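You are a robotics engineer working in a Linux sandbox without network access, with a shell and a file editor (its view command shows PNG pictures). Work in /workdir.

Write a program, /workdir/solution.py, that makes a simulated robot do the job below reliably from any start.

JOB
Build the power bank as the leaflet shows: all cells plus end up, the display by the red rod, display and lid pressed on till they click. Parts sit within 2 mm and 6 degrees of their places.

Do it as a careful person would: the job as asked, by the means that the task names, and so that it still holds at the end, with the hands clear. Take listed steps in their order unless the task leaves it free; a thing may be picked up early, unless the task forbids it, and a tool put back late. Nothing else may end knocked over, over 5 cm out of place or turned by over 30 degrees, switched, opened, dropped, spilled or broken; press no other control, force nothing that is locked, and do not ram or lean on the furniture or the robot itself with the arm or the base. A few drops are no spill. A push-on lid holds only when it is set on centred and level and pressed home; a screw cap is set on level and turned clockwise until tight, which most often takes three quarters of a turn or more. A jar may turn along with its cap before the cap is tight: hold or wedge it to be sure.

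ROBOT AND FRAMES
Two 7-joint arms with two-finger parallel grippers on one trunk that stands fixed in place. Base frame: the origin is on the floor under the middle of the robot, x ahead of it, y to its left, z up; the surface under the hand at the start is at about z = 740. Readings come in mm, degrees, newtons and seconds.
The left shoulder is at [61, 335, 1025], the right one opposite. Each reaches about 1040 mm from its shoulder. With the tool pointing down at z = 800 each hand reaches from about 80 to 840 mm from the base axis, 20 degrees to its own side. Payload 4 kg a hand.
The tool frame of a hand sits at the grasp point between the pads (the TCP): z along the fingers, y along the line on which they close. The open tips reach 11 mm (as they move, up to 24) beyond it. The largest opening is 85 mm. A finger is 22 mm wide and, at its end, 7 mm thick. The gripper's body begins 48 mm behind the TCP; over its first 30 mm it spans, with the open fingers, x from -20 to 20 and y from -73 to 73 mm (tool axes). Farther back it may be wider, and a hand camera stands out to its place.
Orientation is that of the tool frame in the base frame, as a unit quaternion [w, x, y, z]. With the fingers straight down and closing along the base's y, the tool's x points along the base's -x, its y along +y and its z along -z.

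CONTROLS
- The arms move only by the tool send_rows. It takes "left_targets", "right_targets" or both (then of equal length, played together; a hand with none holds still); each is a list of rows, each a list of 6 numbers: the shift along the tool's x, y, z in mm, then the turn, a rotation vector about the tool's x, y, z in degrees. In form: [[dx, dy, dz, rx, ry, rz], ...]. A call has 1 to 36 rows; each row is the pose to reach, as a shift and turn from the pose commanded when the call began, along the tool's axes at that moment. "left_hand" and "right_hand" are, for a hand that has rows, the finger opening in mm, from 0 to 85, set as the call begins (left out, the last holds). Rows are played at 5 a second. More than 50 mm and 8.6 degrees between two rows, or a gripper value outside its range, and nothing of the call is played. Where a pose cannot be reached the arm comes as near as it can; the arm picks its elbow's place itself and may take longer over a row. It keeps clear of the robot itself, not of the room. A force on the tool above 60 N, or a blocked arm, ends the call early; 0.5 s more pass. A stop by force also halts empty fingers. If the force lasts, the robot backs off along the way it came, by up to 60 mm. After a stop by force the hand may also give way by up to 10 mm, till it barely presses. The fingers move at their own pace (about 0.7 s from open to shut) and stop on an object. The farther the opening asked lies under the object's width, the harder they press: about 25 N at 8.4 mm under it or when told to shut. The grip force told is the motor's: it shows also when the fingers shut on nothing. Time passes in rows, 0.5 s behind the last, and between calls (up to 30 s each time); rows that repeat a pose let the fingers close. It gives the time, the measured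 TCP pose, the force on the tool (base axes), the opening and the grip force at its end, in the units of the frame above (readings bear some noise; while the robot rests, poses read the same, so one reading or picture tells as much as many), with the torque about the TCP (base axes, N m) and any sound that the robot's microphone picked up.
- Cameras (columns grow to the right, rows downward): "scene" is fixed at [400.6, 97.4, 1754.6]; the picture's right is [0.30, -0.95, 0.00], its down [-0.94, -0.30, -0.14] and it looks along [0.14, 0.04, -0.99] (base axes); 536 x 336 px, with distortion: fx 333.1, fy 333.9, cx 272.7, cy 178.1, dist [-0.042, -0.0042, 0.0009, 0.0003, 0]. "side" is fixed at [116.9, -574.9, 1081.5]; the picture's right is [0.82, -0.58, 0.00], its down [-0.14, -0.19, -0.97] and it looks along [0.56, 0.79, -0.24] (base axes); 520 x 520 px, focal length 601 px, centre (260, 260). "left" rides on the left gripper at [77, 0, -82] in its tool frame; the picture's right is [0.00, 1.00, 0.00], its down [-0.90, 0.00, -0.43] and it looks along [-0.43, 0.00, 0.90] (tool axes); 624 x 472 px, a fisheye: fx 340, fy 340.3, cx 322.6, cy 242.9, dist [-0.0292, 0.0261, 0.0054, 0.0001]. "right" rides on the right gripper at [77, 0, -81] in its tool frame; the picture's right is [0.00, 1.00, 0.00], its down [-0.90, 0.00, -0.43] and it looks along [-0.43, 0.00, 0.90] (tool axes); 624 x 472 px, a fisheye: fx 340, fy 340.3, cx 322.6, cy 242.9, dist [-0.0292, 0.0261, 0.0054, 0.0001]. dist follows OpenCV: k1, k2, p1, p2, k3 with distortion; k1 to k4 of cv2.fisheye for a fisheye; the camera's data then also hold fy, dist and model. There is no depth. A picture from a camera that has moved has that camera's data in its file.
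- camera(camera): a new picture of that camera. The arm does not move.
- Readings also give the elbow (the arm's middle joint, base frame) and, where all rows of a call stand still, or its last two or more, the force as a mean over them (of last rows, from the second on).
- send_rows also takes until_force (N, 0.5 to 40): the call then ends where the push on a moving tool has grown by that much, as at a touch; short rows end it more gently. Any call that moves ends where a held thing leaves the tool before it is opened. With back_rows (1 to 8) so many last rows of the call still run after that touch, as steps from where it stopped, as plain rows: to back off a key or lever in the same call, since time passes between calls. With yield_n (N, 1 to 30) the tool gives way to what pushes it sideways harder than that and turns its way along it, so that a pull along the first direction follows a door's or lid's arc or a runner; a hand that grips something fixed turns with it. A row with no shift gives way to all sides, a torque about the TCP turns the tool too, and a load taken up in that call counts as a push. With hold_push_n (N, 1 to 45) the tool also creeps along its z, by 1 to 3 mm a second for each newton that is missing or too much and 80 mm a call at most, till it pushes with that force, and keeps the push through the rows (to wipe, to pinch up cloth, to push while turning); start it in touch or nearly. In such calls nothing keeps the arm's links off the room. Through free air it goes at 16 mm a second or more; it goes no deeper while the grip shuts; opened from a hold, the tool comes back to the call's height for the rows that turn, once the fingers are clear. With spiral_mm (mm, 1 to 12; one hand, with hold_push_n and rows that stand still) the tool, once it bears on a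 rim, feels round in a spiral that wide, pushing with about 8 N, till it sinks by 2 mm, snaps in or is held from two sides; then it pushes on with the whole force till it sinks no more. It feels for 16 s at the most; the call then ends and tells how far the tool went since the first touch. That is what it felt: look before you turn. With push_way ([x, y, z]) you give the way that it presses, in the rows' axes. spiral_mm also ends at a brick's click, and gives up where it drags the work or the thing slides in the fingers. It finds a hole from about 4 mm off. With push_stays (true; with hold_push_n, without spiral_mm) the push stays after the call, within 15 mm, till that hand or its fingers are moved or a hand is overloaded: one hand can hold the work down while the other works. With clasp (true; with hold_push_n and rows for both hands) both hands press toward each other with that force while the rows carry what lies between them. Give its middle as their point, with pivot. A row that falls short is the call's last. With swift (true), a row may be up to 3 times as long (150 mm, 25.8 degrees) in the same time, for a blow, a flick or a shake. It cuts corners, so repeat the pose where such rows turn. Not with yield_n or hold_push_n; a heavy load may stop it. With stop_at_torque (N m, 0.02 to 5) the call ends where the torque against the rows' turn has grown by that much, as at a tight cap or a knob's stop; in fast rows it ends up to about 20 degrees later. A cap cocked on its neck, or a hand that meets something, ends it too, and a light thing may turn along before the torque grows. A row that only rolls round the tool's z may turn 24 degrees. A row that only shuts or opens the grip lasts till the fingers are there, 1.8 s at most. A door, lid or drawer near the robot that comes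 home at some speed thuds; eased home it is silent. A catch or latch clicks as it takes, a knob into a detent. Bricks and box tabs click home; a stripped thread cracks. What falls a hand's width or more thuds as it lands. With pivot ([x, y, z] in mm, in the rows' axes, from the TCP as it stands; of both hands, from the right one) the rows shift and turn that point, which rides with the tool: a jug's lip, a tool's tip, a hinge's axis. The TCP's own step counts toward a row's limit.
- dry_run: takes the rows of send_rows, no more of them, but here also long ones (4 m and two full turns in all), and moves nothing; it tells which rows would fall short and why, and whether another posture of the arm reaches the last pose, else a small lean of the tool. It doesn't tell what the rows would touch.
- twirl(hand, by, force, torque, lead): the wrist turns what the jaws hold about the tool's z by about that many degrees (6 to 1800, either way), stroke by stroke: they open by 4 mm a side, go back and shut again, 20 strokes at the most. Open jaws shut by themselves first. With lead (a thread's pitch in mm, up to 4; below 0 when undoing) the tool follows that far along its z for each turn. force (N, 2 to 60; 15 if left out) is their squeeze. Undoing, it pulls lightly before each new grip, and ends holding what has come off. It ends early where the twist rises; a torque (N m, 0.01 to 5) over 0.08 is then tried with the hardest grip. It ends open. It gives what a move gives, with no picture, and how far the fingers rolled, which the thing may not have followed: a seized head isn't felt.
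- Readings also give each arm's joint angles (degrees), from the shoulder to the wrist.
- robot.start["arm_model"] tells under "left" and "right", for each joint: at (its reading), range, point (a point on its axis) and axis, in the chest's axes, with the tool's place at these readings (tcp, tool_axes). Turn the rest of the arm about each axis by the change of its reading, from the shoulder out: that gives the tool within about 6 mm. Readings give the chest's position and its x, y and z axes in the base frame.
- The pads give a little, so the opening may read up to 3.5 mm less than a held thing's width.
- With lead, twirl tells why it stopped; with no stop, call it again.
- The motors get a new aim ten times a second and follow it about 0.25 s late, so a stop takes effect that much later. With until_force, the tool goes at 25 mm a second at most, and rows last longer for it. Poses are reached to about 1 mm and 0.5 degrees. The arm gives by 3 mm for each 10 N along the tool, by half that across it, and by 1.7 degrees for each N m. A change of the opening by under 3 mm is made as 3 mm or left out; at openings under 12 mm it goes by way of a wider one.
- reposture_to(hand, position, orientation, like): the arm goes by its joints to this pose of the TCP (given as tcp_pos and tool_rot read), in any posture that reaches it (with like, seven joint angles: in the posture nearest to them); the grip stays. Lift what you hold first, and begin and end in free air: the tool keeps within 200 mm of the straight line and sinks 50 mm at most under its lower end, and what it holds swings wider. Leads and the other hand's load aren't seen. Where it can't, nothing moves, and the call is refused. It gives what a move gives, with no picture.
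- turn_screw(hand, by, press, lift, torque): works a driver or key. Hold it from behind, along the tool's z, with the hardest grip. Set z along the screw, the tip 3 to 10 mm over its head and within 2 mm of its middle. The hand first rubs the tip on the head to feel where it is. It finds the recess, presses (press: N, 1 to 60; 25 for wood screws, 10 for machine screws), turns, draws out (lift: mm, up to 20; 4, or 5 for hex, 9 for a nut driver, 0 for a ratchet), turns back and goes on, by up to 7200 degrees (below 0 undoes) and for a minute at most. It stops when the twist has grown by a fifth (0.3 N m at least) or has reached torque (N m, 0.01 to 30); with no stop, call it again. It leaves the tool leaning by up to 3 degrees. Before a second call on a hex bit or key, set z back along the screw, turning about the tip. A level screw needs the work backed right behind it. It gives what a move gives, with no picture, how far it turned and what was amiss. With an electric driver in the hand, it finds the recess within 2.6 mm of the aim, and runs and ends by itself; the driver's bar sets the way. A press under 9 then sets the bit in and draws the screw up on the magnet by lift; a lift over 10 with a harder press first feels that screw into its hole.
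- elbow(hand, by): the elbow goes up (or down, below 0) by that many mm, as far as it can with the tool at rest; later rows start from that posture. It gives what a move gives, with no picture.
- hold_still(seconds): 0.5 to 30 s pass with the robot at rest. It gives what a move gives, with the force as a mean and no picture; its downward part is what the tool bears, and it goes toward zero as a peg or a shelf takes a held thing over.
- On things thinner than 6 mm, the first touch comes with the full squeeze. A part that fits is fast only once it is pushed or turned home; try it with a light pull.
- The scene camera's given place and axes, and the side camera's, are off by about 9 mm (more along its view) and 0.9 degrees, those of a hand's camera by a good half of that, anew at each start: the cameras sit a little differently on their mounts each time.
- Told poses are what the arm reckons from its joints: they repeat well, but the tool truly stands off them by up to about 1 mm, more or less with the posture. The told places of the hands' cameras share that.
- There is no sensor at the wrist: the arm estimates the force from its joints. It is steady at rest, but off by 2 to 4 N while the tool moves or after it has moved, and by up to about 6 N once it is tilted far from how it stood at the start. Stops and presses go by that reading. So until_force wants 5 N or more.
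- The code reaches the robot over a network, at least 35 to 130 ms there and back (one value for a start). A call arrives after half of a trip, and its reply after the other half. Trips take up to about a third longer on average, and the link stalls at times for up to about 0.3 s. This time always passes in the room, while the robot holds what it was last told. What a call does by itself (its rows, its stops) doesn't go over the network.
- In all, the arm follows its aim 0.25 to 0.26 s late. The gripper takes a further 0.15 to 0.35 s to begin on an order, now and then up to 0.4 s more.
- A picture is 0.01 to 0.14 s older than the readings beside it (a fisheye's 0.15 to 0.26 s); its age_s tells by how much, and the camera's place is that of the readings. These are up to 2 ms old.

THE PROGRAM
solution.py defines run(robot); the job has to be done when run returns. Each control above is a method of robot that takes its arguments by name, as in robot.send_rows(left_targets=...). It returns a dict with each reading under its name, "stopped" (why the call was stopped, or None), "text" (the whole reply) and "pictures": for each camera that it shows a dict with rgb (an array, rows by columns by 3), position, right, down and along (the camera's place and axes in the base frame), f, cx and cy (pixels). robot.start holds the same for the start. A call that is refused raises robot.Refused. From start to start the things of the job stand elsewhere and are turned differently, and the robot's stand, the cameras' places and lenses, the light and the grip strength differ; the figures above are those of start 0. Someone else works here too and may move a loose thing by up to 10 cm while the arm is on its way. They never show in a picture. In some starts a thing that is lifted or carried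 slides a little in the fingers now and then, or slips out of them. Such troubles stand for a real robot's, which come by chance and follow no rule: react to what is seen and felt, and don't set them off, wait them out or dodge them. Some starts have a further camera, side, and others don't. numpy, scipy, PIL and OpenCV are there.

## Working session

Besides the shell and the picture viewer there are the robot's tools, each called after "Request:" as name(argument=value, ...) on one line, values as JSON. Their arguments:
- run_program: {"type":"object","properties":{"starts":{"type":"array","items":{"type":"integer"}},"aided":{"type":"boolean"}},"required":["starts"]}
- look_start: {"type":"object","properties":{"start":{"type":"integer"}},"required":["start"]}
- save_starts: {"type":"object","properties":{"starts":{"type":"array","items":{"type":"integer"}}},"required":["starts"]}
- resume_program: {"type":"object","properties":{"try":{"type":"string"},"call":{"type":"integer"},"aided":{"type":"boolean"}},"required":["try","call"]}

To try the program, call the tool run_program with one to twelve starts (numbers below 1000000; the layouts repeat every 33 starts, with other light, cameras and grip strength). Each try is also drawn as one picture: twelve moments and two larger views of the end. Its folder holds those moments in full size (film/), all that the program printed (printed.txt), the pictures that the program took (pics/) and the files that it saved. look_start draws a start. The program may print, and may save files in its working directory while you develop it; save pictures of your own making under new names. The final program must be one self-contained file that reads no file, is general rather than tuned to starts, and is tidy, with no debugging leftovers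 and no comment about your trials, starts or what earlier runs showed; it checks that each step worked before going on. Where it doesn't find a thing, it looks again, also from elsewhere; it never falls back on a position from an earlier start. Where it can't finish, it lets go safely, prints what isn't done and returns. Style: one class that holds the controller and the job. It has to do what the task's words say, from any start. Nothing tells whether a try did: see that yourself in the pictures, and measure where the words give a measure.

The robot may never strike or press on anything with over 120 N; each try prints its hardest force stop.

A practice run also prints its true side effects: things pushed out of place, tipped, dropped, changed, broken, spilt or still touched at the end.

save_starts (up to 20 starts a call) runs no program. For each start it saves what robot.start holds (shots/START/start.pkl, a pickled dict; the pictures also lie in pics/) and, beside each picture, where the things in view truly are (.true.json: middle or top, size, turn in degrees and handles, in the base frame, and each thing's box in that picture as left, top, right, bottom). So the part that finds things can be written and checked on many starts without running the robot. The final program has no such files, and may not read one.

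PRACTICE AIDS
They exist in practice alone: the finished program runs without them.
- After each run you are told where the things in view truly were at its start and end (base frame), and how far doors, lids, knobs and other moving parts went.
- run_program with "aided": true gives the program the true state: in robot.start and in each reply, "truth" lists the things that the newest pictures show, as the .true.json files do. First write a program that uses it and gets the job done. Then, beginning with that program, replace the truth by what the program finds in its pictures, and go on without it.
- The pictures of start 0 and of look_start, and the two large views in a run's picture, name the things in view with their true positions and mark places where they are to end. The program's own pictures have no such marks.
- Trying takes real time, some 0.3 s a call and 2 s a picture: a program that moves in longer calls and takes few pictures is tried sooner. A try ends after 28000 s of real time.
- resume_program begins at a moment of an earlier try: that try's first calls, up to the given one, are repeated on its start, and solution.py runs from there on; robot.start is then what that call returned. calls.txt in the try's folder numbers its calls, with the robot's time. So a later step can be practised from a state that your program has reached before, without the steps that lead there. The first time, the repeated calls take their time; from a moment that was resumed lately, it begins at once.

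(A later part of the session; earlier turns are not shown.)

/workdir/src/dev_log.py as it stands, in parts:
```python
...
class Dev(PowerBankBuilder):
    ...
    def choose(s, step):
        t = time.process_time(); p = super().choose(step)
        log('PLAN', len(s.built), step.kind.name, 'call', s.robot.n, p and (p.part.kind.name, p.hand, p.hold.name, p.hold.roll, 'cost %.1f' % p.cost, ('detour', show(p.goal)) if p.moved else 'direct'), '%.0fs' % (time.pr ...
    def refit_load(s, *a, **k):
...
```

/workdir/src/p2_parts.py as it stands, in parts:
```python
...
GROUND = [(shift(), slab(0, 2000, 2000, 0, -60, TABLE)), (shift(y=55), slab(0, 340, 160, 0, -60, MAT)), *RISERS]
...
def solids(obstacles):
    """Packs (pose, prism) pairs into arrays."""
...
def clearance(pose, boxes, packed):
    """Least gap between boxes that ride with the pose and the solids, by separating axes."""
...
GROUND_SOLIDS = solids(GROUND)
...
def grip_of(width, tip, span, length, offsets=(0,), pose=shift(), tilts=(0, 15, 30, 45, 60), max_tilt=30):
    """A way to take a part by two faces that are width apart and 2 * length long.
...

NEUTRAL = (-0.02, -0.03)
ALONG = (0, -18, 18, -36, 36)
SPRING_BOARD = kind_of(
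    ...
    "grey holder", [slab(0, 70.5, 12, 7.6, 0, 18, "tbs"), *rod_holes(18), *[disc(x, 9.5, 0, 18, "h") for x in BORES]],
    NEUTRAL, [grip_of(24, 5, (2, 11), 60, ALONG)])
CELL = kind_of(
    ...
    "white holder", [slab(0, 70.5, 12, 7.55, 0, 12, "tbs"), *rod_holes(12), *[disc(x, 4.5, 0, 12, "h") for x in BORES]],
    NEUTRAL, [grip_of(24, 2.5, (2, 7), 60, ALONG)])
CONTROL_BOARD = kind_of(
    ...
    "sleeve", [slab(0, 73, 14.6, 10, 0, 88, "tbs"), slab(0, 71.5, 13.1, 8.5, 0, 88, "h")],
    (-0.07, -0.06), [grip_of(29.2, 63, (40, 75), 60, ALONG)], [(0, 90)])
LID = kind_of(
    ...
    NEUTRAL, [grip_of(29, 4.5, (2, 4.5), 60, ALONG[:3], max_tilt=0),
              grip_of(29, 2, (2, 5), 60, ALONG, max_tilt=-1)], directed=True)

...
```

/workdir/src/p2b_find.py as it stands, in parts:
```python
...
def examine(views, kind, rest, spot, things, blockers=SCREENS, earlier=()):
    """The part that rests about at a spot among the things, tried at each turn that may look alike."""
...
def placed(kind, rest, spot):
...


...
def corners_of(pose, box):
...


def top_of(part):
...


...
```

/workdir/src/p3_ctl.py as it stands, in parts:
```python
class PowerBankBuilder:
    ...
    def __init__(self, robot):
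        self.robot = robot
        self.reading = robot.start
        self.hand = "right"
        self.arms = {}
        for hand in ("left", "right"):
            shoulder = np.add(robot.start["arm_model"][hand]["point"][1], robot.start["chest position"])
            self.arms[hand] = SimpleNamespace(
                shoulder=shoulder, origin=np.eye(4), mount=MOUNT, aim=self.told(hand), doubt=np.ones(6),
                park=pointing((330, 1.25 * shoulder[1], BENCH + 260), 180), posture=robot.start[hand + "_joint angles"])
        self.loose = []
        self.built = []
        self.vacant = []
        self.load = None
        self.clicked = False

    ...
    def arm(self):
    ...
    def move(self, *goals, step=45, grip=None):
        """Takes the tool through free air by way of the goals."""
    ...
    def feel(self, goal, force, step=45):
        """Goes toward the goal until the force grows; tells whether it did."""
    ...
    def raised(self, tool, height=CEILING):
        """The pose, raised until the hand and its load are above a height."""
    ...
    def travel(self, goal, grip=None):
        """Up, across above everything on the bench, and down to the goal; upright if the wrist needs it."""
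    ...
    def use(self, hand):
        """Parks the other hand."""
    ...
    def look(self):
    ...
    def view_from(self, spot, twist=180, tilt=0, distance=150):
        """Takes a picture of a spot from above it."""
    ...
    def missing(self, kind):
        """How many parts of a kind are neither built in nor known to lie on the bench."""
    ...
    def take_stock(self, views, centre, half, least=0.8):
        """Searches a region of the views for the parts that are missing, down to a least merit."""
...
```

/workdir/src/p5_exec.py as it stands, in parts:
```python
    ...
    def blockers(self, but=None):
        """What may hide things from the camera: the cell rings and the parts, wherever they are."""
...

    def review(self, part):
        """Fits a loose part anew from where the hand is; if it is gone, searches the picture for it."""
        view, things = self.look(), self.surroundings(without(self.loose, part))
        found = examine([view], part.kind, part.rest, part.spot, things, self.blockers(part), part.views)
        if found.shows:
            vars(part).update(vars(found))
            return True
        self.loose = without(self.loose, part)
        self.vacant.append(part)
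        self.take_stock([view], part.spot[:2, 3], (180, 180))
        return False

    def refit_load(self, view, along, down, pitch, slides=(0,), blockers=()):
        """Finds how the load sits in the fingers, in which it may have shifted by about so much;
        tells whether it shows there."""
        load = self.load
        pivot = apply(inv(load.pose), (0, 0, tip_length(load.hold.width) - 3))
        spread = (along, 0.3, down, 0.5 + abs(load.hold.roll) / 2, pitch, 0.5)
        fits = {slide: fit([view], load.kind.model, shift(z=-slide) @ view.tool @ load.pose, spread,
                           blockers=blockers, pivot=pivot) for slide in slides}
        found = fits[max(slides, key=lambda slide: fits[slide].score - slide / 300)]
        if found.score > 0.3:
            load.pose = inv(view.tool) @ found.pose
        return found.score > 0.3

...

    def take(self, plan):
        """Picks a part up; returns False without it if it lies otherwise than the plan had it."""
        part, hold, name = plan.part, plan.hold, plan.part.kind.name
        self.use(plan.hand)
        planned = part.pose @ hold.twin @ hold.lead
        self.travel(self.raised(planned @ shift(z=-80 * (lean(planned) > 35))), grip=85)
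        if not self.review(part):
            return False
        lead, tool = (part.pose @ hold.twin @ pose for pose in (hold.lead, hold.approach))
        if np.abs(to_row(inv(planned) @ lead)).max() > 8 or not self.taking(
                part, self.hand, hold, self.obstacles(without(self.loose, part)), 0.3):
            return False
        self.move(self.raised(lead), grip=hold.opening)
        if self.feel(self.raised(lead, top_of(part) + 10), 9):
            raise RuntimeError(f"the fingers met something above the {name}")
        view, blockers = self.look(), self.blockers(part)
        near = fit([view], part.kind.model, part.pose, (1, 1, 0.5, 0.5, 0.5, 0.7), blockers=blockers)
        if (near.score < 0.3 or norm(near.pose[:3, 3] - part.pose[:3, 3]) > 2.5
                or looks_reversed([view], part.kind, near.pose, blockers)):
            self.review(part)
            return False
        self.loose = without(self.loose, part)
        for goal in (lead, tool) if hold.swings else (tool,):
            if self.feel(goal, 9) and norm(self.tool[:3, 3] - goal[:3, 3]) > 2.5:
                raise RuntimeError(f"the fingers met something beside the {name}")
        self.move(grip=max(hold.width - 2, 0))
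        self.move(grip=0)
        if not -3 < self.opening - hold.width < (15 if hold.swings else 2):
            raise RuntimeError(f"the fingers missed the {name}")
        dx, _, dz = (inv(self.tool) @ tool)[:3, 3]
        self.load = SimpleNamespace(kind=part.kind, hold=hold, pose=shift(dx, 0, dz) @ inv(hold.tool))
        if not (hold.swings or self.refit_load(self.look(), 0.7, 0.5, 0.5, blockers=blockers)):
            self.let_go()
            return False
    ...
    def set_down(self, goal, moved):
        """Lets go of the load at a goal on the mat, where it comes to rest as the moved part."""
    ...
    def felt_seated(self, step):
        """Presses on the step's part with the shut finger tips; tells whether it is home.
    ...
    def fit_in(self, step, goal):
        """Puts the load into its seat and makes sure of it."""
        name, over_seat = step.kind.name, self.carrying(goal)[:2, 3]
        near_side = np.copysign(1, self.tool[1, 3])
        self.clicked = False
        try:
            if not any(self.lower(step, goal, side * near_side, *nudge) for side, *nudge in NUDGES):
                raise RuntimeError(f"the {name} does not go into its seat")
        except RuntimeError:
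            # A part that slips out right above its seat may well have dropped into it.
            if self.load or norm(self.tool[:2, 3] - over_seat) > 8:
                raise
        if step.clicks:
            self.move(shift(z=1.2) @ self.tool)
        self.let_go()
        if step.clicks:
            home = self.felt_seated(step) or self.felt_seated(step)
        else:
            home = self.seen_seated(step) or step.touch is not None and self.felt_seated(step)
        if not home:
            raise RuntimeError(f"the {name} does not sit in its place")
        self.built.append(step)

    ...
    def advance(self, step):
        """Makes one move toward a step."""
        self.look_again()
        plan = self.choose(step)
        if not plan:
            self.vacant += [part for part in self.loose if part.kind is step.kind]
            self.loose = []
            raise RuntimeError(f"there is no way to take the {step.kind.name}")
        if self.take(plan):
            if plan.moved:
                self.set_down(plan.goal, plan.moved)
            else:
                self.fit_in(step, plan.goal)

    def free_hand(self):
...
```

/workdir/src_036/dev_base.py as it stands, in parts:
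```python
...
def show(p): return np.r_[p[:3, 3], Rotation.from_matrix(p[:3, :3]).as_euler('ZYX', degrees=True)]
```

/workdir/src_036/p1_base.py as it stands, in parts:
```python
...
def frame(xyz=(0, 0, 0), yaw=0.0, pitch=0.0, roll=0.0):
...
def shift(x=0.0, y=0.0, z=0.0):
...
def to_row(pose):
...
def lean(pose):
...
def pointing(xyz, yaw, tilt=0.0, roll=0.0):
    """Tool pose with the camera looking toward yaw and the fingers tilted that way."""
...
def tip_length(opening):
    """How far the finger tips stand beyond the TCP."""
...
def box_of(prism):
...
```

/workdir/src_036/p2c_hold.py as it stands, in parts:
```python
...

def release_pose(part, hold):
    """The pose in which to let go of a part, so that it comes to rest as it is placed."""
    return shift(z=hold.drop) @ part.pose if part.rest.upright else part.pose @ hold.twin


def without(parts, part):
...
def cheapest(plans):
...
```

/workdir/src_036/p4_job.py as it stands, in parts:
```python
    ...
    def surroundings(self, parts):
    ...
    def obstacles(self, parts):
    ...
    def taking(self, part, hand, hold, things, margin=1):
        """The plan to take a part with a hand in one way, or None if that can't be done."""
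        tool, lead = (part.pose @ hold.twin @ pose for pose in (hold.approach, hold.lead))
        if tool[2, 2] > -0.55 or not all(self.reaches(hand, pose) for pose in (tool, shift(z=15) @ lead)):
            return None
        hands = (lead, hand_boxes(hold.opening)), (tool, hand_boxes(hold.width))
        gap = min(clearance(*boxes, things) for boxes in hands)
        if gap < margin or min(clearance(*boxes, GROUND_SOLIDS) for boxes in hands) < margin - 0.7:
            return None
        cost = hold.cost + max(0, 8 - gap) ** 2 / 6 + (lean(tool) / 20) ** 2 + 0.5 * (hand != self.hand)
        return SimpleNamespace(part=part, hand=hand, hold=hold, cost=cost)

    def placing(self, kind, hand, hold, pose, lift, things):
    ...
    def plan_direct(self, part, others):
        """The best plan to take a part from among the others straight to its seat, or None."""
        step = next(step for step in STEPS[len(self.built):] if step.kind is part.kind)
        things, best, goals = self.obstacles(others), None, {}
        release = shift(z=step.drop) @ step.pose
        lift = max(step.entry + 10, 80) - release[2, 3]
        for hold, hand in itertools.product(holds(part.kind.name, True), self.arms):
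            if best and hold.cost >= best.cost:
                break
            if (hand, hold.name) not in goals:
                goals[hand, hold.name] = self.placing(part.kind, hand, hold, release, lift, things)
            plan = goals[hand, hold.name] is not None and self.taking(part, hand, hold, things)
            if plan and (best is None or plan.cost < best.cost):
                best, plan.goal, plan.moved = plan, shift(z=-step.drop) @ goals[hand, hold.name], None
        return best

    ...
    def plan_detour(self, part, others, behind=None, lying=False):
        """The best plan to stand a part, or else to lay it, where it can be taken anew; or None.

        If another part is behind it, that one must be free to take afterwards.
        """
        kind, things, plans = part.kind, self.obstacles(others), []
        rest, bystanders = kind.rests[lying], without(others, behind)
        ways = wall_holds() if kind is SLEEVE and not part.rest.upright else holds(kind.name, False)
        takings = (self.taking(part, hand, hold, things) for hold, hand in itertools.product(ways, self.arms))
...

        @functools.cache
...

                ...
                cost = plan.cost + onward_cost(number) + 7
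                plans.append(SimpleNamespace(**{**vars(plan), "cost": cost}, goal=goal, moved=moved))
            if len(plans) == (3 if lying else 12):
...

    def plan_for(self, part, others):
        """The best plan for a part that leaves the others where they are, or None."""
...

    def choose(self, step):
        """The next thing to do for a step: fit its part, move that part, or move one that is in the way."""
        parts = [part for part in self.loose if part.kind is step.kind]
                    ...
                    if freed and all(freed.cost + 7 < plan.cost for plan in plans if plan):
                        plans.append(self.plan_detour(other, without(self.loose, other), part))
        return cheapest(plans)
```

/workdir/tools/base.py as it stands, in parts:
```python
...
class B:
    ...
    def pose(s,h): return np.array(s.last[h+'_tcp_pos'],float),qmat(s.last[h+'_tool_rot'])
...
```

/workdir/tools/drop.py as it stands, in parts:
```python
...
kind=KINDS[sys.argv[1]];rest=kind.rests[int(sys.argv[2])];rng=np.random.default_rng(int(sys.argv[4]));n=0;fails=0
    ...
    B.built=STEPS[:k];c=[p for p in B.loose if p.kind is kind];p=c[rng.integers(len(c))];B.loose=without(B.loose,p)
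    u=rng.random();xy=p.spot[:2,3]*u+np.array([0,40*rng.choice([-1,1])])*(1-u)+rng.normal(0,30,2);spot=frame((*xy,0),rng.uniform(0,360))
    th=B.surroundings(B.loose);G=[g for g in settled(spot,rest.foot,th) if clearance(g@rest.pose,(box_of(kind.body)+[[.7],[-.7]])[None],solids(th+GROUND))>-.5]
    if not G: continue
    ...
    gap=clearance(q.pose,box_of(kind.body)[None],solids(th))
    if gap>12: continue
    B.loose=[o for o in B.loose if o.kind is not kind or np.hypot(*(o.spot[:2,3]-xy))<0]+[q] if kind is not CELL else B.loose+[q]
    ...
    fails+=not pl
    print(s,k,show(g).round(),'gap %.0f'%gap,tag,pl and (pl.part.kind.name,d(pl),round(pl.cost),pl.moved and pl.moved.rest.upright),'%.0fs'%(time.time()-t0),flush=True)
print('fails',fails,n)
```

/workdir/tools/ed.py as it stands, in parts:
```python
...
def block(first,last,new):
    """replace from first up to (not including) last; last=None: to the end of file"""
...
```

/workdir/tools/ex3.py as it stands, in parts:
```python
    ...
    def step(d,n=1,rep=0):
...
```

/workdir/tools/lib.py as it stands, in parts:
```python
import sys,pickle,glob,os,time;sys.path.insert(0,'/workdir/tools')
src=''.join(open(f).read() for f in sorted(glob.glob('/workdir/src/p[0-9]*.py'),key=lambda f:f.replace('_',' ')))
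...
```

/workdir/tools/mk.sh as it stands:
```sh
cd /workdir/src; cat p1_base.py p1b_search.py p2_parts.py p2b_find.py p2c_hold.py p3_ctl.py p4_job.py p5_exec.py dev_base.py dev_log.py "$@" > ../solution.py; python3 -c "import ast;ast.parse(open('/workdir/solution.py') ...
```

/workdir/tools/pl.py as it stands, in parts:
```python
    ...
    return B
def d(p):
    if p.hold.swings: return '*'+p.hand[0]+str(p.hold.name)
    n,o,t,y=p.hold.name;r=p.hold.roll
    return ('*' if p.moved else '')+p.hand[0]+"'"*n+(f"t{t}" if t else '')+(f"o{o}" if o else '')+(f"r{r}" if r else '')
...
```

```bash
cd /workdir && cat > /tmp/e2.py <<'E'
import sys; sys.path.insert(0,'/workdir/tools'); from ed import *
rep('''NEUTRAL = (-0.02, -0.03)
''','''def end_grip(width, tip, span):
    """A grip from beyond an end of a long part, to draw it out of a tight spot."""
    return grip_of(width, tip, span, 62, (-56, 56), tilts=(0, 30, 45, 60), max_tilt=-1)


NEUTRAL = (-0.02, -0.03)
''')
rep('''[grip_of(24, 5, (2, 11), 60, ALONG)])''','''[grip_of(24, 5, (2, 11), 60, ALONG), end_grip(24, 9, (2, 13))])''')
rep('''[grip_of(24, 2.5, (2, 7), 60, ALONG)])''','''[grip_of(24, 2.5, (2, 7), 60, ALONG), end_grip(24, 2.5, (2, 7))])''')
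rep('''[grip_of(29.2, 63, (40, 75), 60, ALONG)], [(0, 90)])''','''[grip_of(29.2, 63, (40, 75), 60, ALONG), end_grip(29.2, 63, (40, 75))], [(0, 90)])''')
rep('''              grip_of(29, 2, (2, 5), 60, ALONG, max_tilt=-1)], directed=True)''','''              grip_of(29, 2, (2, 5), 60, ALONG, max_tilt=-1), end_grip(29, 2, (2, 5))], directed=True)''')
E
python3 /tmp/e2.py; cd tools; export OMP_NUM_THREADS=1 OPENBLAS_NUM_THREADS=1
(for k in "lid" "white holder" "spring board" "display"; do timeout 500 python3 drop.py "$k" 0 24 1 > "/tmp/drop_${k// /_}.txt" 2>&1; done) &
(for k in "control board" "sleeve" "grey holder" "button"; do timeout 500 python3 drop.py "$k" 0 24 1 > "/tmp/drop_${k// /_}.txt" 2>&1; done); wait; for f in /tmp/drop_*.txt; do echo $f; grep -E "None|fails|Error" $f; done
```

```text
/tmp/drop_button.txt
4 11 [  4.  38. -10. 175.   0.   0.] gap 7  ('button', 'lo-6', 2, None) 0s
27 11 [  -7.   20.    2. -148.  -11.   17.] gap 0  ('button', 'lo-6', 7, None) 0s
8 11 [ 44.  39. -10.  93.   0.   0.] gap 8  ('button', 'ro-6', 2, None) 0s
7 11 [207. -35. -10.  73.   0.   0.] gap 4  ('button', 'l', 7, None) 0s
0 11 [ 19.  39. -10. 161.   0.   0.] gap 7  ('button', 'ro-6', 2, None) 0s
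18 11 [ -8.  41. -10.  27.   0.   0.] gap 9  ('button', 'lo-6', 2, None) 0s
32 11 [ 77.  25.   0. -15.   0.   0.] gap 2  ('button', 'rt-15', 4, None) 0s
4 11 [11. 19.  0.  8.  0.  0.] gap -1 (later) None 5s
4 11 [ -10.  -39.  -10. -153.    0.    0.] gap 6  ('button', 'rt-15', 5, None) 0s
24 11 [-39.  20.   0. 172.   0.   0.] gap -0 (later) None 5s
15 11 [ 35.  37. -10.  63.   0.   0.] gap 5  ('button', 'ro-6', 2, None) 0s
5 11 [ 22.  39. -10.  44.   0.   0.] gap 5  ('button', 'lo-6', 2, None) 0s
7 11 [144.  25. -10.  71.   0.   0.] gap 9  ('button', 'l', 0, None) 0s
2 11 [291.  17. -10. -40.   0.   0.] gap 11  ('button', 'ro-6', 1, None) 0s
32 11 [165.  21. -10. 113.   0.   0.] gap 5  ('button', 'lo-6', 1, None) 0s
24 11 [ 86.  42. -10. 180.   0.   0.] gap 11  ('button', 'l', 2, None) 0s
8 11 [ 67.  10.  24. -33.   0.   0.] gap 1 (later) None 7s
32 11 [-18.  23.   0. -34.   0.   0.] gap 2 (later) None 5s
7 11 [102.  34. -10. 160.   0.   0.] gap 11  ('button', 'l', 1, None) 0s
27 11 [-21. -39. -10.  84.   0.   0.] gap 8  ('button', 'rt-15', 7, None) 0s
fails 4 24
/tmp/drop_control_board.txt
15 9 [ 21.  80. -10. 147.   0.   0.] gap 9  ('control board', 'lt-30', 5, None) 0s
10 9 [ -5.  47. -10. 109.   0.   0.] gap -1 (later) None 1s
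20 9 [ 11. 133. -10. -58.   0.   0.] gap 2  ('control board', 'l', 0, None) 0s
19 9 [ 59.  52. -10.  69.   0.   0.] gap -1 (later) None 1s
27 9 [ 79. 112. -10. 170.   0.   0.] gap 2  ('control board', 'l', 1, None) 0s
20 9 [  33.   84.  -10. -130.    0.    0.] gap -1  ('control board', 'l', 0, None) 0s
27 9 [  20.   22.  -10. -148.    0.    0.] gap -1  ('control board', 'lt15o-11', 12, None) 1s
29 9 [ 57.  61. -10. -83.   0.   0.] gap -1  ('control board', 'l', 0, None) 0s
29 9 [ 51.  38. -10. 114.   0.   0.] gap -1 (later) None 1s
1 9 [  31.  -27.  -10. -132.    0.    0.] gap -1 (later) None 1s
8 9 [ 99.  72.  -7. 164.   3.   0.] gap 8  ('control board', 'l', 1, None) 0s
7 9 [ 96. -13. -10.  73.   0.   0.] gap -1  ('control board', 'lt-15o11', 3, None) 0s
14 9 [ 96.  75. -10. -75.   0.   0.] gap 6  ('control board', 'l', 1, None) 0s
23 9 [-36.  24. -10.  77.   0.   0.] gap -1 (later) None 1s
2 9 [ 45.  74. -10. 141.   0.   0.] gap 5  ('control board', 'lt-30o11', 6, None) 0s
17 9 [  -5.  -28.  -10. -129.    0.    0.] gap -1 (later) None 1s
32 9 [-49.  66. -10. 103.   0.   0.] gap -1  ('control board', 'lo-11', 3, None) 0s
0 9 [ 38.  49. -10. 161.   0.   0.] gap -1 (later) None 2s
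15 9 [   7.    8.  -10. -142.    0.    0.] gap -1 (later) None 2s
18 9 [ 66.  91. -10.  27.   0.   0.] gap 11  ('control board', 'lt-15', 3, None) 0s
29 9 [  38.   30.  -10. -117.    0.    0.] gap -1  ('control board', 'l', 0, None) 0s
20 9 [   7.   48.  -10. -102.    0.    0.] gap -1  ('control board', 'l', 0, None) 0s
fails 8 24
/tmp/drop_display.txt
16 10 [194. 230.  -4. -54.  25.   0.] gap 1  ('display', 'rt-15o8', 7, None) 0s
18 10 [ 59.  76. -10.  27.   0.   0.] gap 11  ('display', 'lo-8', 1, None) 0s
20 10 [  44.   52.  -10. -102.    0.    0.] gap 11  ('display', 'r', 0, None) 0s
24 10 [ -8.  26.   0. 172.   0.   0.] gap 0 (later) None 1s
31 10 [  91.   44.  -10. -130.    0.    0.] gap 6  ('display', 'l', 0, None) 0s
27 10 [ 40. -32.  -4.  84. -25.   0.] gap -0  ('display', 'rt-15o-8', 4, None) 0s
24 10 [ 125.  146.  -10. -121.    0.    0.] gap 5  ('display', 'lt-15o8', 2, None) 0s
fails 1 24
/tmp/drop_grey_holder.txt
15 1 [-194.   29.    0.  112.    8.    3.] gap -0  ('grey holder', 'l', 2, None) 0s
28 1 [-93.  81.  -5. 109.   5.  -0.] gap -0  ('grey holder', 'l', 1, None) 0s
4 1 [-38. -49.  -1.  94. -10.   0.] gap -0  ('grey holder', 'l', 1, None) 0s
3 1 [-129.   63.  -10.  -11.    0.    0.] gap 11  ('grey holder', 'lt-15o18', 9, None) 2s
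13 1 [ -58.   32.    0. -139.   -6.   17.] gap -0  ('grey holder', 'l', 2, None) 0s
25 1 [-21.  -4.   6.  22.   0.   0.] gap -0  ('grey holder', 'r', 2, None) 0s
15 1 [-204.   63.   -3.  -58.   -5.   -4.] gap -0  ('grey holder', 'l', 1, None) 0s
2 1 [-180.   81.   -4.   69.    5.   -2.] gap -0  ('grey holder', 'lt-15', 1, None) 0s
15 1 [-156.   53.  -10.  170.    0.    0.] gap 7  ('grey holder', 'l', 2, None) 0s
20 1 [  7. -69.  -4. -59.   8.   5.] gap -0  ('grey holder', 'r', 0, None) 0s
32 1 [-37.  27.   4. -13.  -1.  -6.] gap -0  ('grey holder', 'lt-15', 3, None) 0s
29 1 [-97.  -2.  -1. -41.  -6.  13.] gap -0  ('grey holder', 'lt-15', 2, None) 0s
2 1 [-43.  -3.   6. -61.   0.   0.] gap -0  ('grey holder', 'rt-15o18', 3, None) 0s
1 1 [-24.  45.   4.  94.   2.   1.] gap -0  ('grey holder', 'l', 1, None) 0s
18 1 [-27. -27.   2. -99.  11.   0.] gap -1  ('grey holder', 'rt-15', 2, None) 0s
16 1 [-22.  47.   0. -68.  -8.  -3.] gap -0  ('grey holder', 'l', 1, None) 0s
8 1 [-184.  -47.   -2.   88.    0.    0.] gap 0  ('grey holder', 'l', 2, None) 0s
4 1 [ -11.  -38.    1. -109.    9.   -3.] gap -0  ('grey holder', 'l', 1, None) 0s
25 1 [-73.  58. -10. 164.   0.   0.] gap 3  ('grey holder', 'lo-18', 2, None) 0s
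7 1 [-226.   -9.   -1.  161.   -5.  -16.] gap -0  ('grey holder', 'lt-15', 2, None) 0s
23 1 [-108.   11.  -10.  -75.    0.    0.] gap 4  ('grey holder', 'lo-36', 5, None) 0s
23 1 [-138.   29.    1. -180.   -1.    0.] gap -0  ('grey holder', 'lt-15', 2, None) 0s
9 1 [-37.  62.  -2.  54.   7.  -0.] gap -1  ('grey holder', 'l', 1, None) 0s
fails 0 24
/tmp/drop_lid.txt
27 13 [-138.  -83.  -10. -148.    0.    0.] gap 7  ('lid', 'l', 0, None) 0s
7 13 [-24. -92.  -8.  73.  -7.   0.] gap 4  ('lid', 'l', 1, None) 0s
0 13 [-100.  -20.   -2.  161.    6.   -4.] gap 3  ('lid', 'lo-18', 3, None) 0s
18 13 [-91.  18.  -1.  27.  -5. -15.] gap 2  ('lid', 'lo-18', 3, None) 0s
4 13 [-114.  -49.  -10.    8.    0.    0.] gap 1  ('lid', 'l', 1, None) 0s
4 13 [-107.  -90.  -10.   42.    0.    0.] gap 6  ('lid', 'l', 0, None) 0s
24 13 [-119.  -37.  -10.  172.    0.    0.] gap 3  ('lid', 'l', 1, None) 0s
30 13 [-129.   10.   -4.   19.   -5.   -3.] gap 2  ('lid', 'l', 1, None) 0s
14 13 [-139.  -83.  -10.   57.    0.    0.] gap 8  ('lid', 'lo18', 2, None) 0s
21 13 [-152.  -26.  -10.   37.    0.    0.] gap 2  ('lid', 'l', 0, None) 0s
0 13 [-151.  -34.   -5.   -1.   -4.    0.] gap 5  ('lid', 'l', 1, None) 0s
27 13 [-89. -93.  -8.  84.  -7.   0.] gap 6  ('lid', 'l', 1, None) 0s
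24 13 [-32. -77.  -7. -49.   6.   5.] gap -0  ('lid', 'l', 1, None) 0s
15 13 [-159.  -17.  -10.   30.    0.    0.] gap 6  ('lid', 'l', 0, None) 0s
11 13 [-30. -83.  -8. 120.  -6.  -4.] gap -1  ('lid', 'r', 0, None) 0s
0 13 [-143.   28.   -5.  -15.   -5.   -0.] gap 1  ('lid', 'l', 1, None) 0s
19 13 [-113.   13.   -4. -146.    0.   22.] gap 6  ('lid', 'lo-18', 4, None) 0s
27 13 [  -6.  -85.  -10. -144.    0.    0.] gap 5  ('lid', 'lo-18', 3, None) 0s
20 13 [-136.   25.  -10. -156.    0.    0.] gap 8  ('lid', 'l', 1, None) 0s
2 13 [-158.  -46.  -10.   -0.    0.    0.] gap 7  ('lid', 'l', 1, None) 0s
fails 0 24
/tmp/drop_sleeve.txt
4 12 [-40.  56. -10. 175.   0.   0.] gap 10  ('sleeve', 'lt-15', 3, None) 0s
8 12 [-164.  -63.   -2.  -11.    0.    0.] gap 0  ('sleeve', 'l', 0, None) 0s
29 12 [-245.  158.  -10.  -83.    0.    0.] gap 6  ('sleeve', 'lt-15', 2, None) 0s
8 12 [-95. -51. -10. -68.   0.   0.] gap 7  ('sleeve', 'l', 0, None) 0s
8 12 [-127.  -72.   -4.  164.   -6.    0.] gap -0  ('sleeve', 'l', 1, None) 0s
14 12 [-126.   75.  -10.  -75.    0.    0.] gap 11  ('sleeve', 'l', 1, None) 0s
16 12 [-259.  206.  -10.  -54.    0.    0.] gap 0  ('sleeve', 'lt-15', 2, None) 0s
0 12 [-54.  70. -10. 161.   0.   0.] gap 7  ('sleeve', 'l', 1, None) 0s
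15 12 [ -59.   29.   15. -142.  -16.   21.] gap -0  ('sleeve', 'lt-15', 2, None) 0s
6 12 [-208.  175.  -10.   43.    0.    0.] gap 3  ('sleeve', 'l', 0, None) 0s
8 12 [-111. -103.   -8.  139.   -7.    0.] gap 0  ('sleeve', 'l', 1, None) 0s
6 12 [-97.  71.   7. 132.  14.   0.] gap -1  ('sleeve', 'lt-15', 1, None) 0s
15 12 [-77.  60.  -5.  63.   0. -20.] gap -1  ('sleeve', 'l', 1, None) 0s
3 12 [ -69.   50.   -4. -132.    0.   22.] gap -1  ('sleeve', 'l', 2, None) 0s
26 12 [-111.   97.  -10.  116.    0.    0.] gap 5  ('sleeve', 'l', 0, None) 0s
8 12 [-215. -125.   -9.  -47.    5.    7.] gap -0  ('sleeve', 'l', 1, None) 0s
18 12 [-204.  196.   -6.  -30.    0.   18.] gap -1  ('sleeve', 'l', 1, None) 0s
8 12 [-151.  -78.   -4.  151.   -7.  -11.] gap -0  ('sleeve', 'l', 1, None) 0s
32 12 [-117.    5.  -10.  113.    0.    0.] gap 6  ('sleeve', 'l', 2, None) 0s
15 12 [-272.  230.   -8.  170.    5.  -10.] gap -1  ('sleeve', 'l', 1, None) 0s
7 12 [-62.  62. -10. -20.   0.   0.] gap -1  ('sleeve', 'l', 1, None) 0s
16 12 [-73. 106. -10.  77.   0.   0.] gap 7  ('sleeve', 'l', 0, None) 0s
25 12 [-348.  118.   11.  -38.   15.  -10.] gap -0  ('sleeve', 'lt-15', 1, None) 0s
fails 0 24
/tmp/drop_spring_board.txt
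15 0 [214.  67.  -4. 112.   0.   0.] gap 3  ('spring board', "r'", 1, None) 0s
4 0 [ 20. -43. -10.  94.   0.   0.] gap -1  ('spring board', "l'", 2, None) 0s
0 0 [ 99.  90.  -6. -14.   4.   0.] gap -0  ('spring board', "r'o-20.8", 3, None) 0s
3 0 [104.  84. -10. -11.   0.   0.] gap 5  ('spring board', "r'", 1, None) 0s
13 0 [  -8.   37.  -10. -139.    0.    0.] gap -1  ('spring board', "l'o-20.8", 6, None) 0s
25 0 [ -7.  -7. -10.  22.   0.   0.] gap -1 (later) None 6s
15 0 [163.  98.  -4. -58.  -4.   9.] gap 10  ('spring board', "r'", 1, None) 0s
19 0 [111.  61.  -5. -65.  -4.   0.] gap -0  ('spring board', 'r', 0, None) 0s
20 0 [ 10. -68. -10. -59.   0.   0.] gap -1  ('spring board', "l'", 2, None) 0s
32 0 [ 53.  15. -10. -13.   0.   0.] gap -1 (later) None 4s
10 0 [158.  84.  -6. 114.   4.  -0.] gap 10  ('spring board', 'rt-15', 1, None) 0s
1 0 [ 46.  50. -10.  94.   0.   0.] gap -1  ('spring board', "r'", 1, None) 0s
18 0 [ 19. -23. -10. -99.   0.   0.] gap -1  ('spring board', "l'o20.8", 5, None) 0s
16 0 [119.  66.  -2. -68.  -7.   0.] gap -0  ('spring board', "l'", 8, None) 0s
8 0 [ 91.  -4. -10.  88.   0.   0.] gap -1 (later) None 4s
4 0 [  20.  -35.  -10. -109.    0.    0.] gap -1  ('spring board', "l'o20.8", 6, None) 0s
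25 0 [ 59.  31. -10. 164.   0.   0.] gap -1 (later) None 5s
18 0 [-14.  -6. -10. 113.   0.   0.] gap -1 (later) None 2s
18 0 [ 149.   32.  -10. -178.    0.    0.] gap -1  ('spring board', "l'o20.8", 11, None) 1s
9 0 [ 57.  73. -10.  54.   0.   0.] gap -1  ('spring board', "l'o-20.8", 4, None) 0s
2 0 [ 69.  36. -10.  45.   0.   0.] gap -1  ('spring board', "r'o-20.8", 3, None) 0s
31 0 [ 29. 102.  -8. -57.  -2.  -0.] gap -0  ('spring board', "l'", 2, None) 0s
fails 5 24
/tmp/drop_white_holder.txt
20 8 [-244.    6.  -10.  -58.    0.    0.] gap -0  ('white holder', 'lt-15', 2, None) 0s
27 8 [-156.    2.  -10.  170.    0.    0.] gap 2  ('white holder', 'l', 1, None) 0s
20 8 [-183.  -23.   -5. -130.   -3.   -5.] gap 0  ('white holder', 'l', 1, None) 0s
29 8 [-191.   25.  -10.  -83.    0.    0.] gap 7  ('white holder', 'l', 0, None) 0s
8 8 [-95.  88.  -5. -68.  -4.   0.] gap -0  ('white holder', 'l', 1, None) 0s
8 8 [-127.   49.   -5.  164.    4.    6.] gap -0  ('white holder', 'l', 1, None) 0s
23 8 [-188.  -27.  -10.   77.    0.    0.] gap 2  ('white holder', 'l', 0, None) 0s
16 8 [-70.  44.  -3.  54.   6.  -5.] gap -0  ('white holder', 'lo-18', 3, None) 0s
2 8 [-118.  -12.  -10.  141.    0.    0.] gap 1  ('white holder', 'l', 1, None) 0s
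18 8 [-44.  65. -10.  27.   0.   0.] gap 7  ('white holder', 'lt-15o18', 4, None) 0s
15 8 [-206.  -33.   -2.   48.    6.    5.] gap -0  ('white holder', 'lo-18', 3, None) 0s
29 8 [-143.   -1.   -5.  -13.   -5.    0.] gap -0  ('white holder', 'l', 1, None) 0s
5 8 [-180.   -3.   -6.  100.    4.    0.] gap 0  ('white holder', 'lt-15', 1, None) 0s
18 8 [ -11.   91.  -10. -126.    0.    0.] gap 3  ('white holder', 'l', 0, None) 0s
24 8 [-121.  -20.   -4.  172.    6.    0.] gap -0  ('white holder', 'l', 1, None) 0s
5 8 [-243.  -27.  -10.  158.    0.    0.] gap -1  ('white holder', 'l', 0, None) 0s
14 8 [-109.  -20.   -4.   57.   -4.   -7.] gap -0  ('white holder', 'lt-15', 2, None) 0s
8 8 [-151.   43.  -10.  151.    0.    0.] gap 1  ('white holder', 'l', 1, None) 0s
24 8 [-159.    9.   -6. -103.   -4.    0.] gap -0  ('white holder', 'lt-15', 1, None) 0s
2 8 [ -16.  -46.  -10. -179.    0.    0.] gap 7 (later) None 4s
25 8 [-265.  -27.   -5.  -38.   -4.   -2.] gap -0  ('white holder', 'l', 1, None) 0s
5 8 [-74. -40. -10. -18.   0.   0.] gap 0  ('white holder', 'lo-36', 5, None) 0s
11 8 [ -91.   36.  -10. -125.    0.    0.] gap 3  ('white holder', 'lt15o-36', 7, None) 0s
fails 1 24
```

```bash
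cd /workdir && cat > /tmp/e3.py <<'E'
import sys; sys.path.insert(0,'/workdir/tools'); from ed import *
rep('''def release_pose(part, hold):''','''def shoves(part, turn):
    """The ways to set the shut fingers behind a part that is to be pushed at a turn to its spot's x."""
    ahead = inv(part.rest.pose) @ frame(yaw=turn)
    for prism, yaw, tilt in itertools.product(part.kind.solids, range(0, 360, 90), (0, -20, 20, -40, 40)):
        corners = corners_of(inv(ahead), box_of(prism))
        if np.ptp(corners[:, 2]) > 5:
            tips = corners[:, 0].min() - 17, corners[:, 1].mean(), corners[:, 2].min() + 2 + abs(tilt) / 5
            tool = ahead @ pointing(tips, yaw, tilt) @ shift(z=-tip_length(0))
            yield SimpleNamespace(cost=20 + abs(tilt) / 10 + 3 * (yaw % 180 == 0), width=0, opening=0,
                                  approach=tool, lead=tool, twin=shift())


def release_pose(part, hold):''')
rep('''        self.vacant = []
''','''        self.vacant = []
        self.tried = []
''')
rep('''        return SimpleNamespace(part=part, hand=hand, hold=hold, cost=cost)
''','''        cost += 5 * sum((np.abs(tool - old) < (0.3, 0.3, 0.3, 8)).all() for old in self.tried)
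        return SimpleNamespace(part=part, hand=hand, hold=hold, cost=cost, moved=None, push=None)
''')
rep('''                best, plan.goal, plan.moved = plan, shift(z=-step.drop) @ goals[hand, hold.name], None''',
'''                best, plan.goal = plan, shift(z=-step.drop) @ goals[hand, hold.name]''')
rep('''                plans.append(SimpleNamespace(**{**vars(plan), "cost": cost}, goal=goal, moved=moved))''',
'''                plans.append(SimpleNamespace(**{**vars(plan), "cost": cost, "goal": goal, "moved": moved}))''')
rep('''    def plan_for(self, part, others):''','''    def plan_shove(self, part, others):
        """The best plan to push a part with the shut fingers to where it can be taken, or None."""
        things, with_part = self.obstacles(others), self.obstacles(others + [part])
        core = (box_of(part.kind.body) + [[0.7], [-0.7]])[None]
        for length in (30, 60, 90):
            plans = []
            for turn in range(0, 360, 90):
                way = (part.spot @ frame(yaw=turn))[:3, 0] * length
                stages = [shift(*share * way) for share in (0.3, 0.65, 1)]
                if any(clearance(stage @ part.pose, core, packed) < -0.5
                       for stage in stages for packed in (things, GROUND_SOLIDS)):
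                    continue
                moved = placed(part.kind, part.rest, stages[-1] @ part.spot)
                plan = cheapest(
                    self.taking(part, hand, hold, with_part) for hold in shoves(part, turn) for hand in self.arms
                    if all(self.taking(placed(part.kind, part.rest, stage @ part.spot), hand, hold, things)
                           for stage in stages))
                if plan and self.plan_for(moved, others):
                    plan.moved, plan.push = moved, way * (1 + 8 / length)
                    plans.append(plan)
            if plans:
                return cheapest(plans)
        return None

    def plan_for(self, part, others):''')
rep('''        """The next thing to do for a step: fit its part, move that part, or move one that is in the way."""''',
'''        """The next thing to do for a step: fit its part, move that part or one that is in the way, or push it free."""''')
rep('''                        plans.append(self.plan_detour(other, without(self.loose, other), part))
        return cheapest(plans)
''','''                        plans.append(self.plan_detour(other, without(self.loose, other), part))
        return cheapest(plans) or cheapest(self.plan_shove(part, without(self.loose, part)) for part in parts)

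''')
block('''    def review(self, part):''','''    def refit_load(''','''    def review(self, part):
        """Fits a loose part anew, from where the hand is or else from other sides; tells whether it is still there.

        Where it is gone, the pictures are searched for it.
        """
        self.loose = without(self.loose, part)
        for twist in (None, 110, 250):
            view = self.view_from(part.spot[:3, 3], twist) if twist else self.look()
            found = examine([view], part.kind, part.rest, part.spot, self.surroundings(self.loose),
                            self.blockers(), part.views)
            if found.shows:
                vars(part).update(vars(found))
                self.loose.append(part)
                return True
            self.take_stock([view], part.spot[:2, 3], (180, 180))
            if not self.missing(part.kind):
                break
        self.vacant.append(part)
        return False

''')
block('''    def take(self, plan):''','''        view, blockers = self.look(), self.blockers(part)''','''    def approach(self, plan):
        """Brings the fingers to just above a part; returns False instead if it lies otherwise than the plan had it."""
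        part, hold = plan.part, plan.hold
        self.use(plan.hand)
        planned = part.pose @ hold.twin @ hold.lead
        self.travel(self.raised(planned @ shift(z=-80 * (lean(planned) > 35))), grip=85)
        if not self.review(part):
            return False
        lead = part.pose @ hold.twin @ hold.lead
        if np.abs(to_row(inv(planned) @ lead)).max() > 8 or not self.taking(
                part, self.hand, hold, self.obstacles(without(self.loose, part)), 0.3):
            return False
        self.tried.append(part.pose @ hold.twin @ hold.approach)
        self.travel(self.raised(lead), grip=hold.opening)
        if self.feel(self.raised(lead, top_of(part) + 10), 9):
            raise RuntimeError(f"the fingers met something above the {part.kind.name}")
        return True

    def go_beside(self, part, goal):
        if self.feel(goal, 9) and norm(self.tool[:3, 3] - goal[:3, 3]) > 2.5:
            raise RuntimeError(f"the fingers met something beside the {part.kind.name}")

    def shove(self, plan):
        """Pushes a part along the bench."""
        tool = plan.part.pose @ plan.hold.approach
        self.loose = without(self.loose, plan.part)
        self.go_beside(plan.part, tool)
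        self.feel(shift(*plan.push) @ tool, 8, 4)
        self.move(shift(*-5 * plan.push / norm(plan.push)) @ self.tool)
        self.move(self.raised(self.arm.aim))
        self.take_stock([self.view_from(plan.moved.spot[:3, 3])], plan.moved.spot[:2, 3], (180, 180))

    def take(self, plan):
        """Picks up the part under the fingers; returns False without it if it does not show there."""
        part, hold, name = plan.part, plan.hold, plan.part.kind.name
        lead, tool = (part.pose @ hold.twin @ pose for pose in (hold.lead, hold.approach))
''')
rep('''            if self.feel(goal, 9) and norm(self.tool[:3, 3] - goal[:3, 3]) > 2.5:
                raise RuntimeError(f"the fingers met something beside the {name}")
''','''            self.go_beside(part, goal)
''')
rep('''        if self.take(plan):
            if plan.moved:
                self.set_down(plan.goal, plan.moved)
            else:
                self.fit_in(step, plan.goal)
''','''        if not self.approach(plan):
            return
        if plan.push is not None:
            self.shove(plan)
        elif self.take(plan):
            if plan.moved:
                self.set_down(plan.goal, plan.moved)
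            else:
                self.fit_in(step, plan.goal)
''')
rep('''            home = self.felt_seated(step) or self.felt_seated(step)''','''            home = any(self.felt_seated(step) for _ in range(4))''')
rep('''p and (p.part.kind.name, p.hand, p.hold.name, p.hold.roll, 'cost %.1f' % p.cost, ('detour', show(p.goal)) if p.moved else 'direct')''',
'''p and (('SHOVE', p.part.kind.name, p.hand, p.push, show(p.part.pose @ p.hold.approach)) if p.push is not None else (p.part.kind.name, p.hand, p.hold.name, p.hold.roll, 'cost %.1f' % p.cost, ('detour', show(p.goal)) if p.moved else 'direct'))''')
E
python3 /tmp/e3.py && bash tools/mk.sh && cd tools && python3 - <<'E'
s=open('pl.py').read()
s=s.replace("def d(p):\n","def d(p):\n    if p.push is not None: return 'SHOVE'+p.hand[0]+str(p.push.round())+str(show(p.part.pose@p.hold.approach).round())\n")
open('pl.py','w').write(s)
s=open('drop.py').read()
s=s.replace("spot=frame((*xy,0),rng.uniform(0,360))","spot=frame((*xy,0),rng.uniform(0,360))\n    if len(sys.argv)>5: spot=frame((rng.normal(0,25),rng.choice([-1,1])*rng.uniform(33,55),0),rng.choice([0,180])+rng.normal(0,5));xy=spot[:2,3]")
s=s.replace("(box_of(kind.body)+[[.7],[-.7]])[None],solids(th+GROUND))>-.5]","(box_of(kind.body)+[[.3],[-.3]])[None],solids(th+GROUND))>-.1]")
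s=s.replace("if gap>12","if gap>20 or (len(sys.argv)>5 and lean(g)>1)")
s=s.replace("pl.moved and pl.moved.rest.upright)","pl.moved and pl.moved.rest.upright or '')")
open('drop.py','w').write(s)
E
export OMP_NUM_THREADS=1 OPENBLAS_NUM_THREADS=1; rm /tmp/drop_*
(for k in "lid" "white holder" "spring board" "display"; do timeout 250 python3 drop.py "$k" 0 12 1 side > "/tmp/drop_${k// /_}.txt" 2>&1; done) &
(for k in "control board" "sleeve" "grey holder" "button"; do timeout 250 python3 drop.py "$k" 0 12 1 side > "/tmp/drop_${k// /_}.txt" 2>&1; done); wait; for f in /tmp/drop_*.txt; do echo $f; grep -E "later|fails|Error" $f; done
```

```text
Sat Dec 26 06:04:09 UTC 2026
/tmp/drop_button.txt
fails 0 12
/tmp/drop_control_board.txt
20 9 [  -2.  -44.  -10. -180.    0.    0.] gap 8 (later) ('control board', 'SHOVEr[38.  0.  0.][ -4. -60.  20. -90.  40. 180.]', 34, True) 5s
28 9 [-12.  51. -10. 172.   0.   0.] gap 5 (later) ('control board', 'SHOVEl[-67.  10.   0.][ 56.  41.  17.  82.   0. 180.]', 26, True) 3s
21 9 [  11.  -37.  -10. -179.    0.    0.] gap -0 (later) ('control board', 'SHOVEr[38.  1.  0.][  9. -53.  20. -89.  40. 180.]', 34, True) 6s
3 9 [ -4.  53. -10. 175.   0.   0.] gap 12 (later) ('control board', 'SHOVEl[-68.   6.   0.][ 64.  48.  17.  85.   0. 180.]', 26, True) 5s
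11 9 [ -6. -45. -10. 174.   0.   0.] gap 2 (later) ('control board', 'SHOVEr[38. -4.  0.][ -10.  -60.   20.  -96.   40. -180.]', 34, True) 4s
0 9 [  5. -41. -10. 180.   0.   0.] gap 5 (later) ('control board', 'SHOVEr[38. -0.  0.][   3.  -56.   20.  -90.   40. -180.]', 34, True) 5s
21 9 [ 16.  53. -10.   1.   0.   0.] gap 16 (later) ('control board', 'SHOVEl[68.  1.  0.][-52.  52.  17.  91.   0. 180.]', 26, True) 5s
fails 0 12
/tmp/drop_display.txt
fails 0 12
/tmp/drop_grey_holder.txt
fails 0 12
/tmp/drop_lid.txt
20 13 [  -2.  -44.  -10. -180.    0.    0.] gap 4 (later) None 2s
16 13 [-16.  52. -10.   3.   0.   0.] gap 9 (later) None 1s
20 13 [   4.   48.  -10. -180.    0.    0.] gap 9 (later) None 1s
0 13 [  5. -41. -10. 180.   0.   0.] gap 1 (later) None 2s
fails 4 12
/tmp/drop_sleeve.txt
fails 0 12
/tmp/drop_spring_board.txt
15 0 [  11.  -42.  -10. -178.    0.    0.] gap 4 (later) None 4s
13 0 [-41.  44. -10.  -1.   0.   0.] gap 6 (later) None 2s
22 0 [-16. -40. -10.   2.   0.   0.] gap 2 (later) None 3s
24 0 [-56. -41. -10. 173.   0.   0.] gap 3 (later) None 4s
2 0 [ 21.  41. -10.  -4.   0.   0.] gap 2 (later) None 3s
15 0 [-62. -41. -10.  -5.   0.   0.] gap 4 (later) None 3s
fails 6 12
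/tmp/drop_white_holder.txt
20 8 [  -2.  -44.  -10. -180.    0.    0.] gap 7 (later) ('white holder', 'SHOVEr[-38.  -0.   0.][ 86. -43.  16. -90.   0. 180.]', 21, True) 7s
20 8 [   4.   48.  -10. -180.    0.    0.] gap 12 (later) ('white holder', 'SHOVEr[-38.  -0.   0.][ 91.  49.  16.  90.   0. 180.]', 21, True) 7s
3 8 [ -4.  53. -10. 175.   0.   0.] gap 11 (later) ('sleeve', '*l', 29, True) 31s
0 8 [  5. -41. -10. 180.   0.   0.] gap 4 (later) ('white holder', 'SHOVEr[-38.   0.   0.][ 93. -41.  16. -90.   0. 180.]', 21, True) 9s
fails 0 12
```

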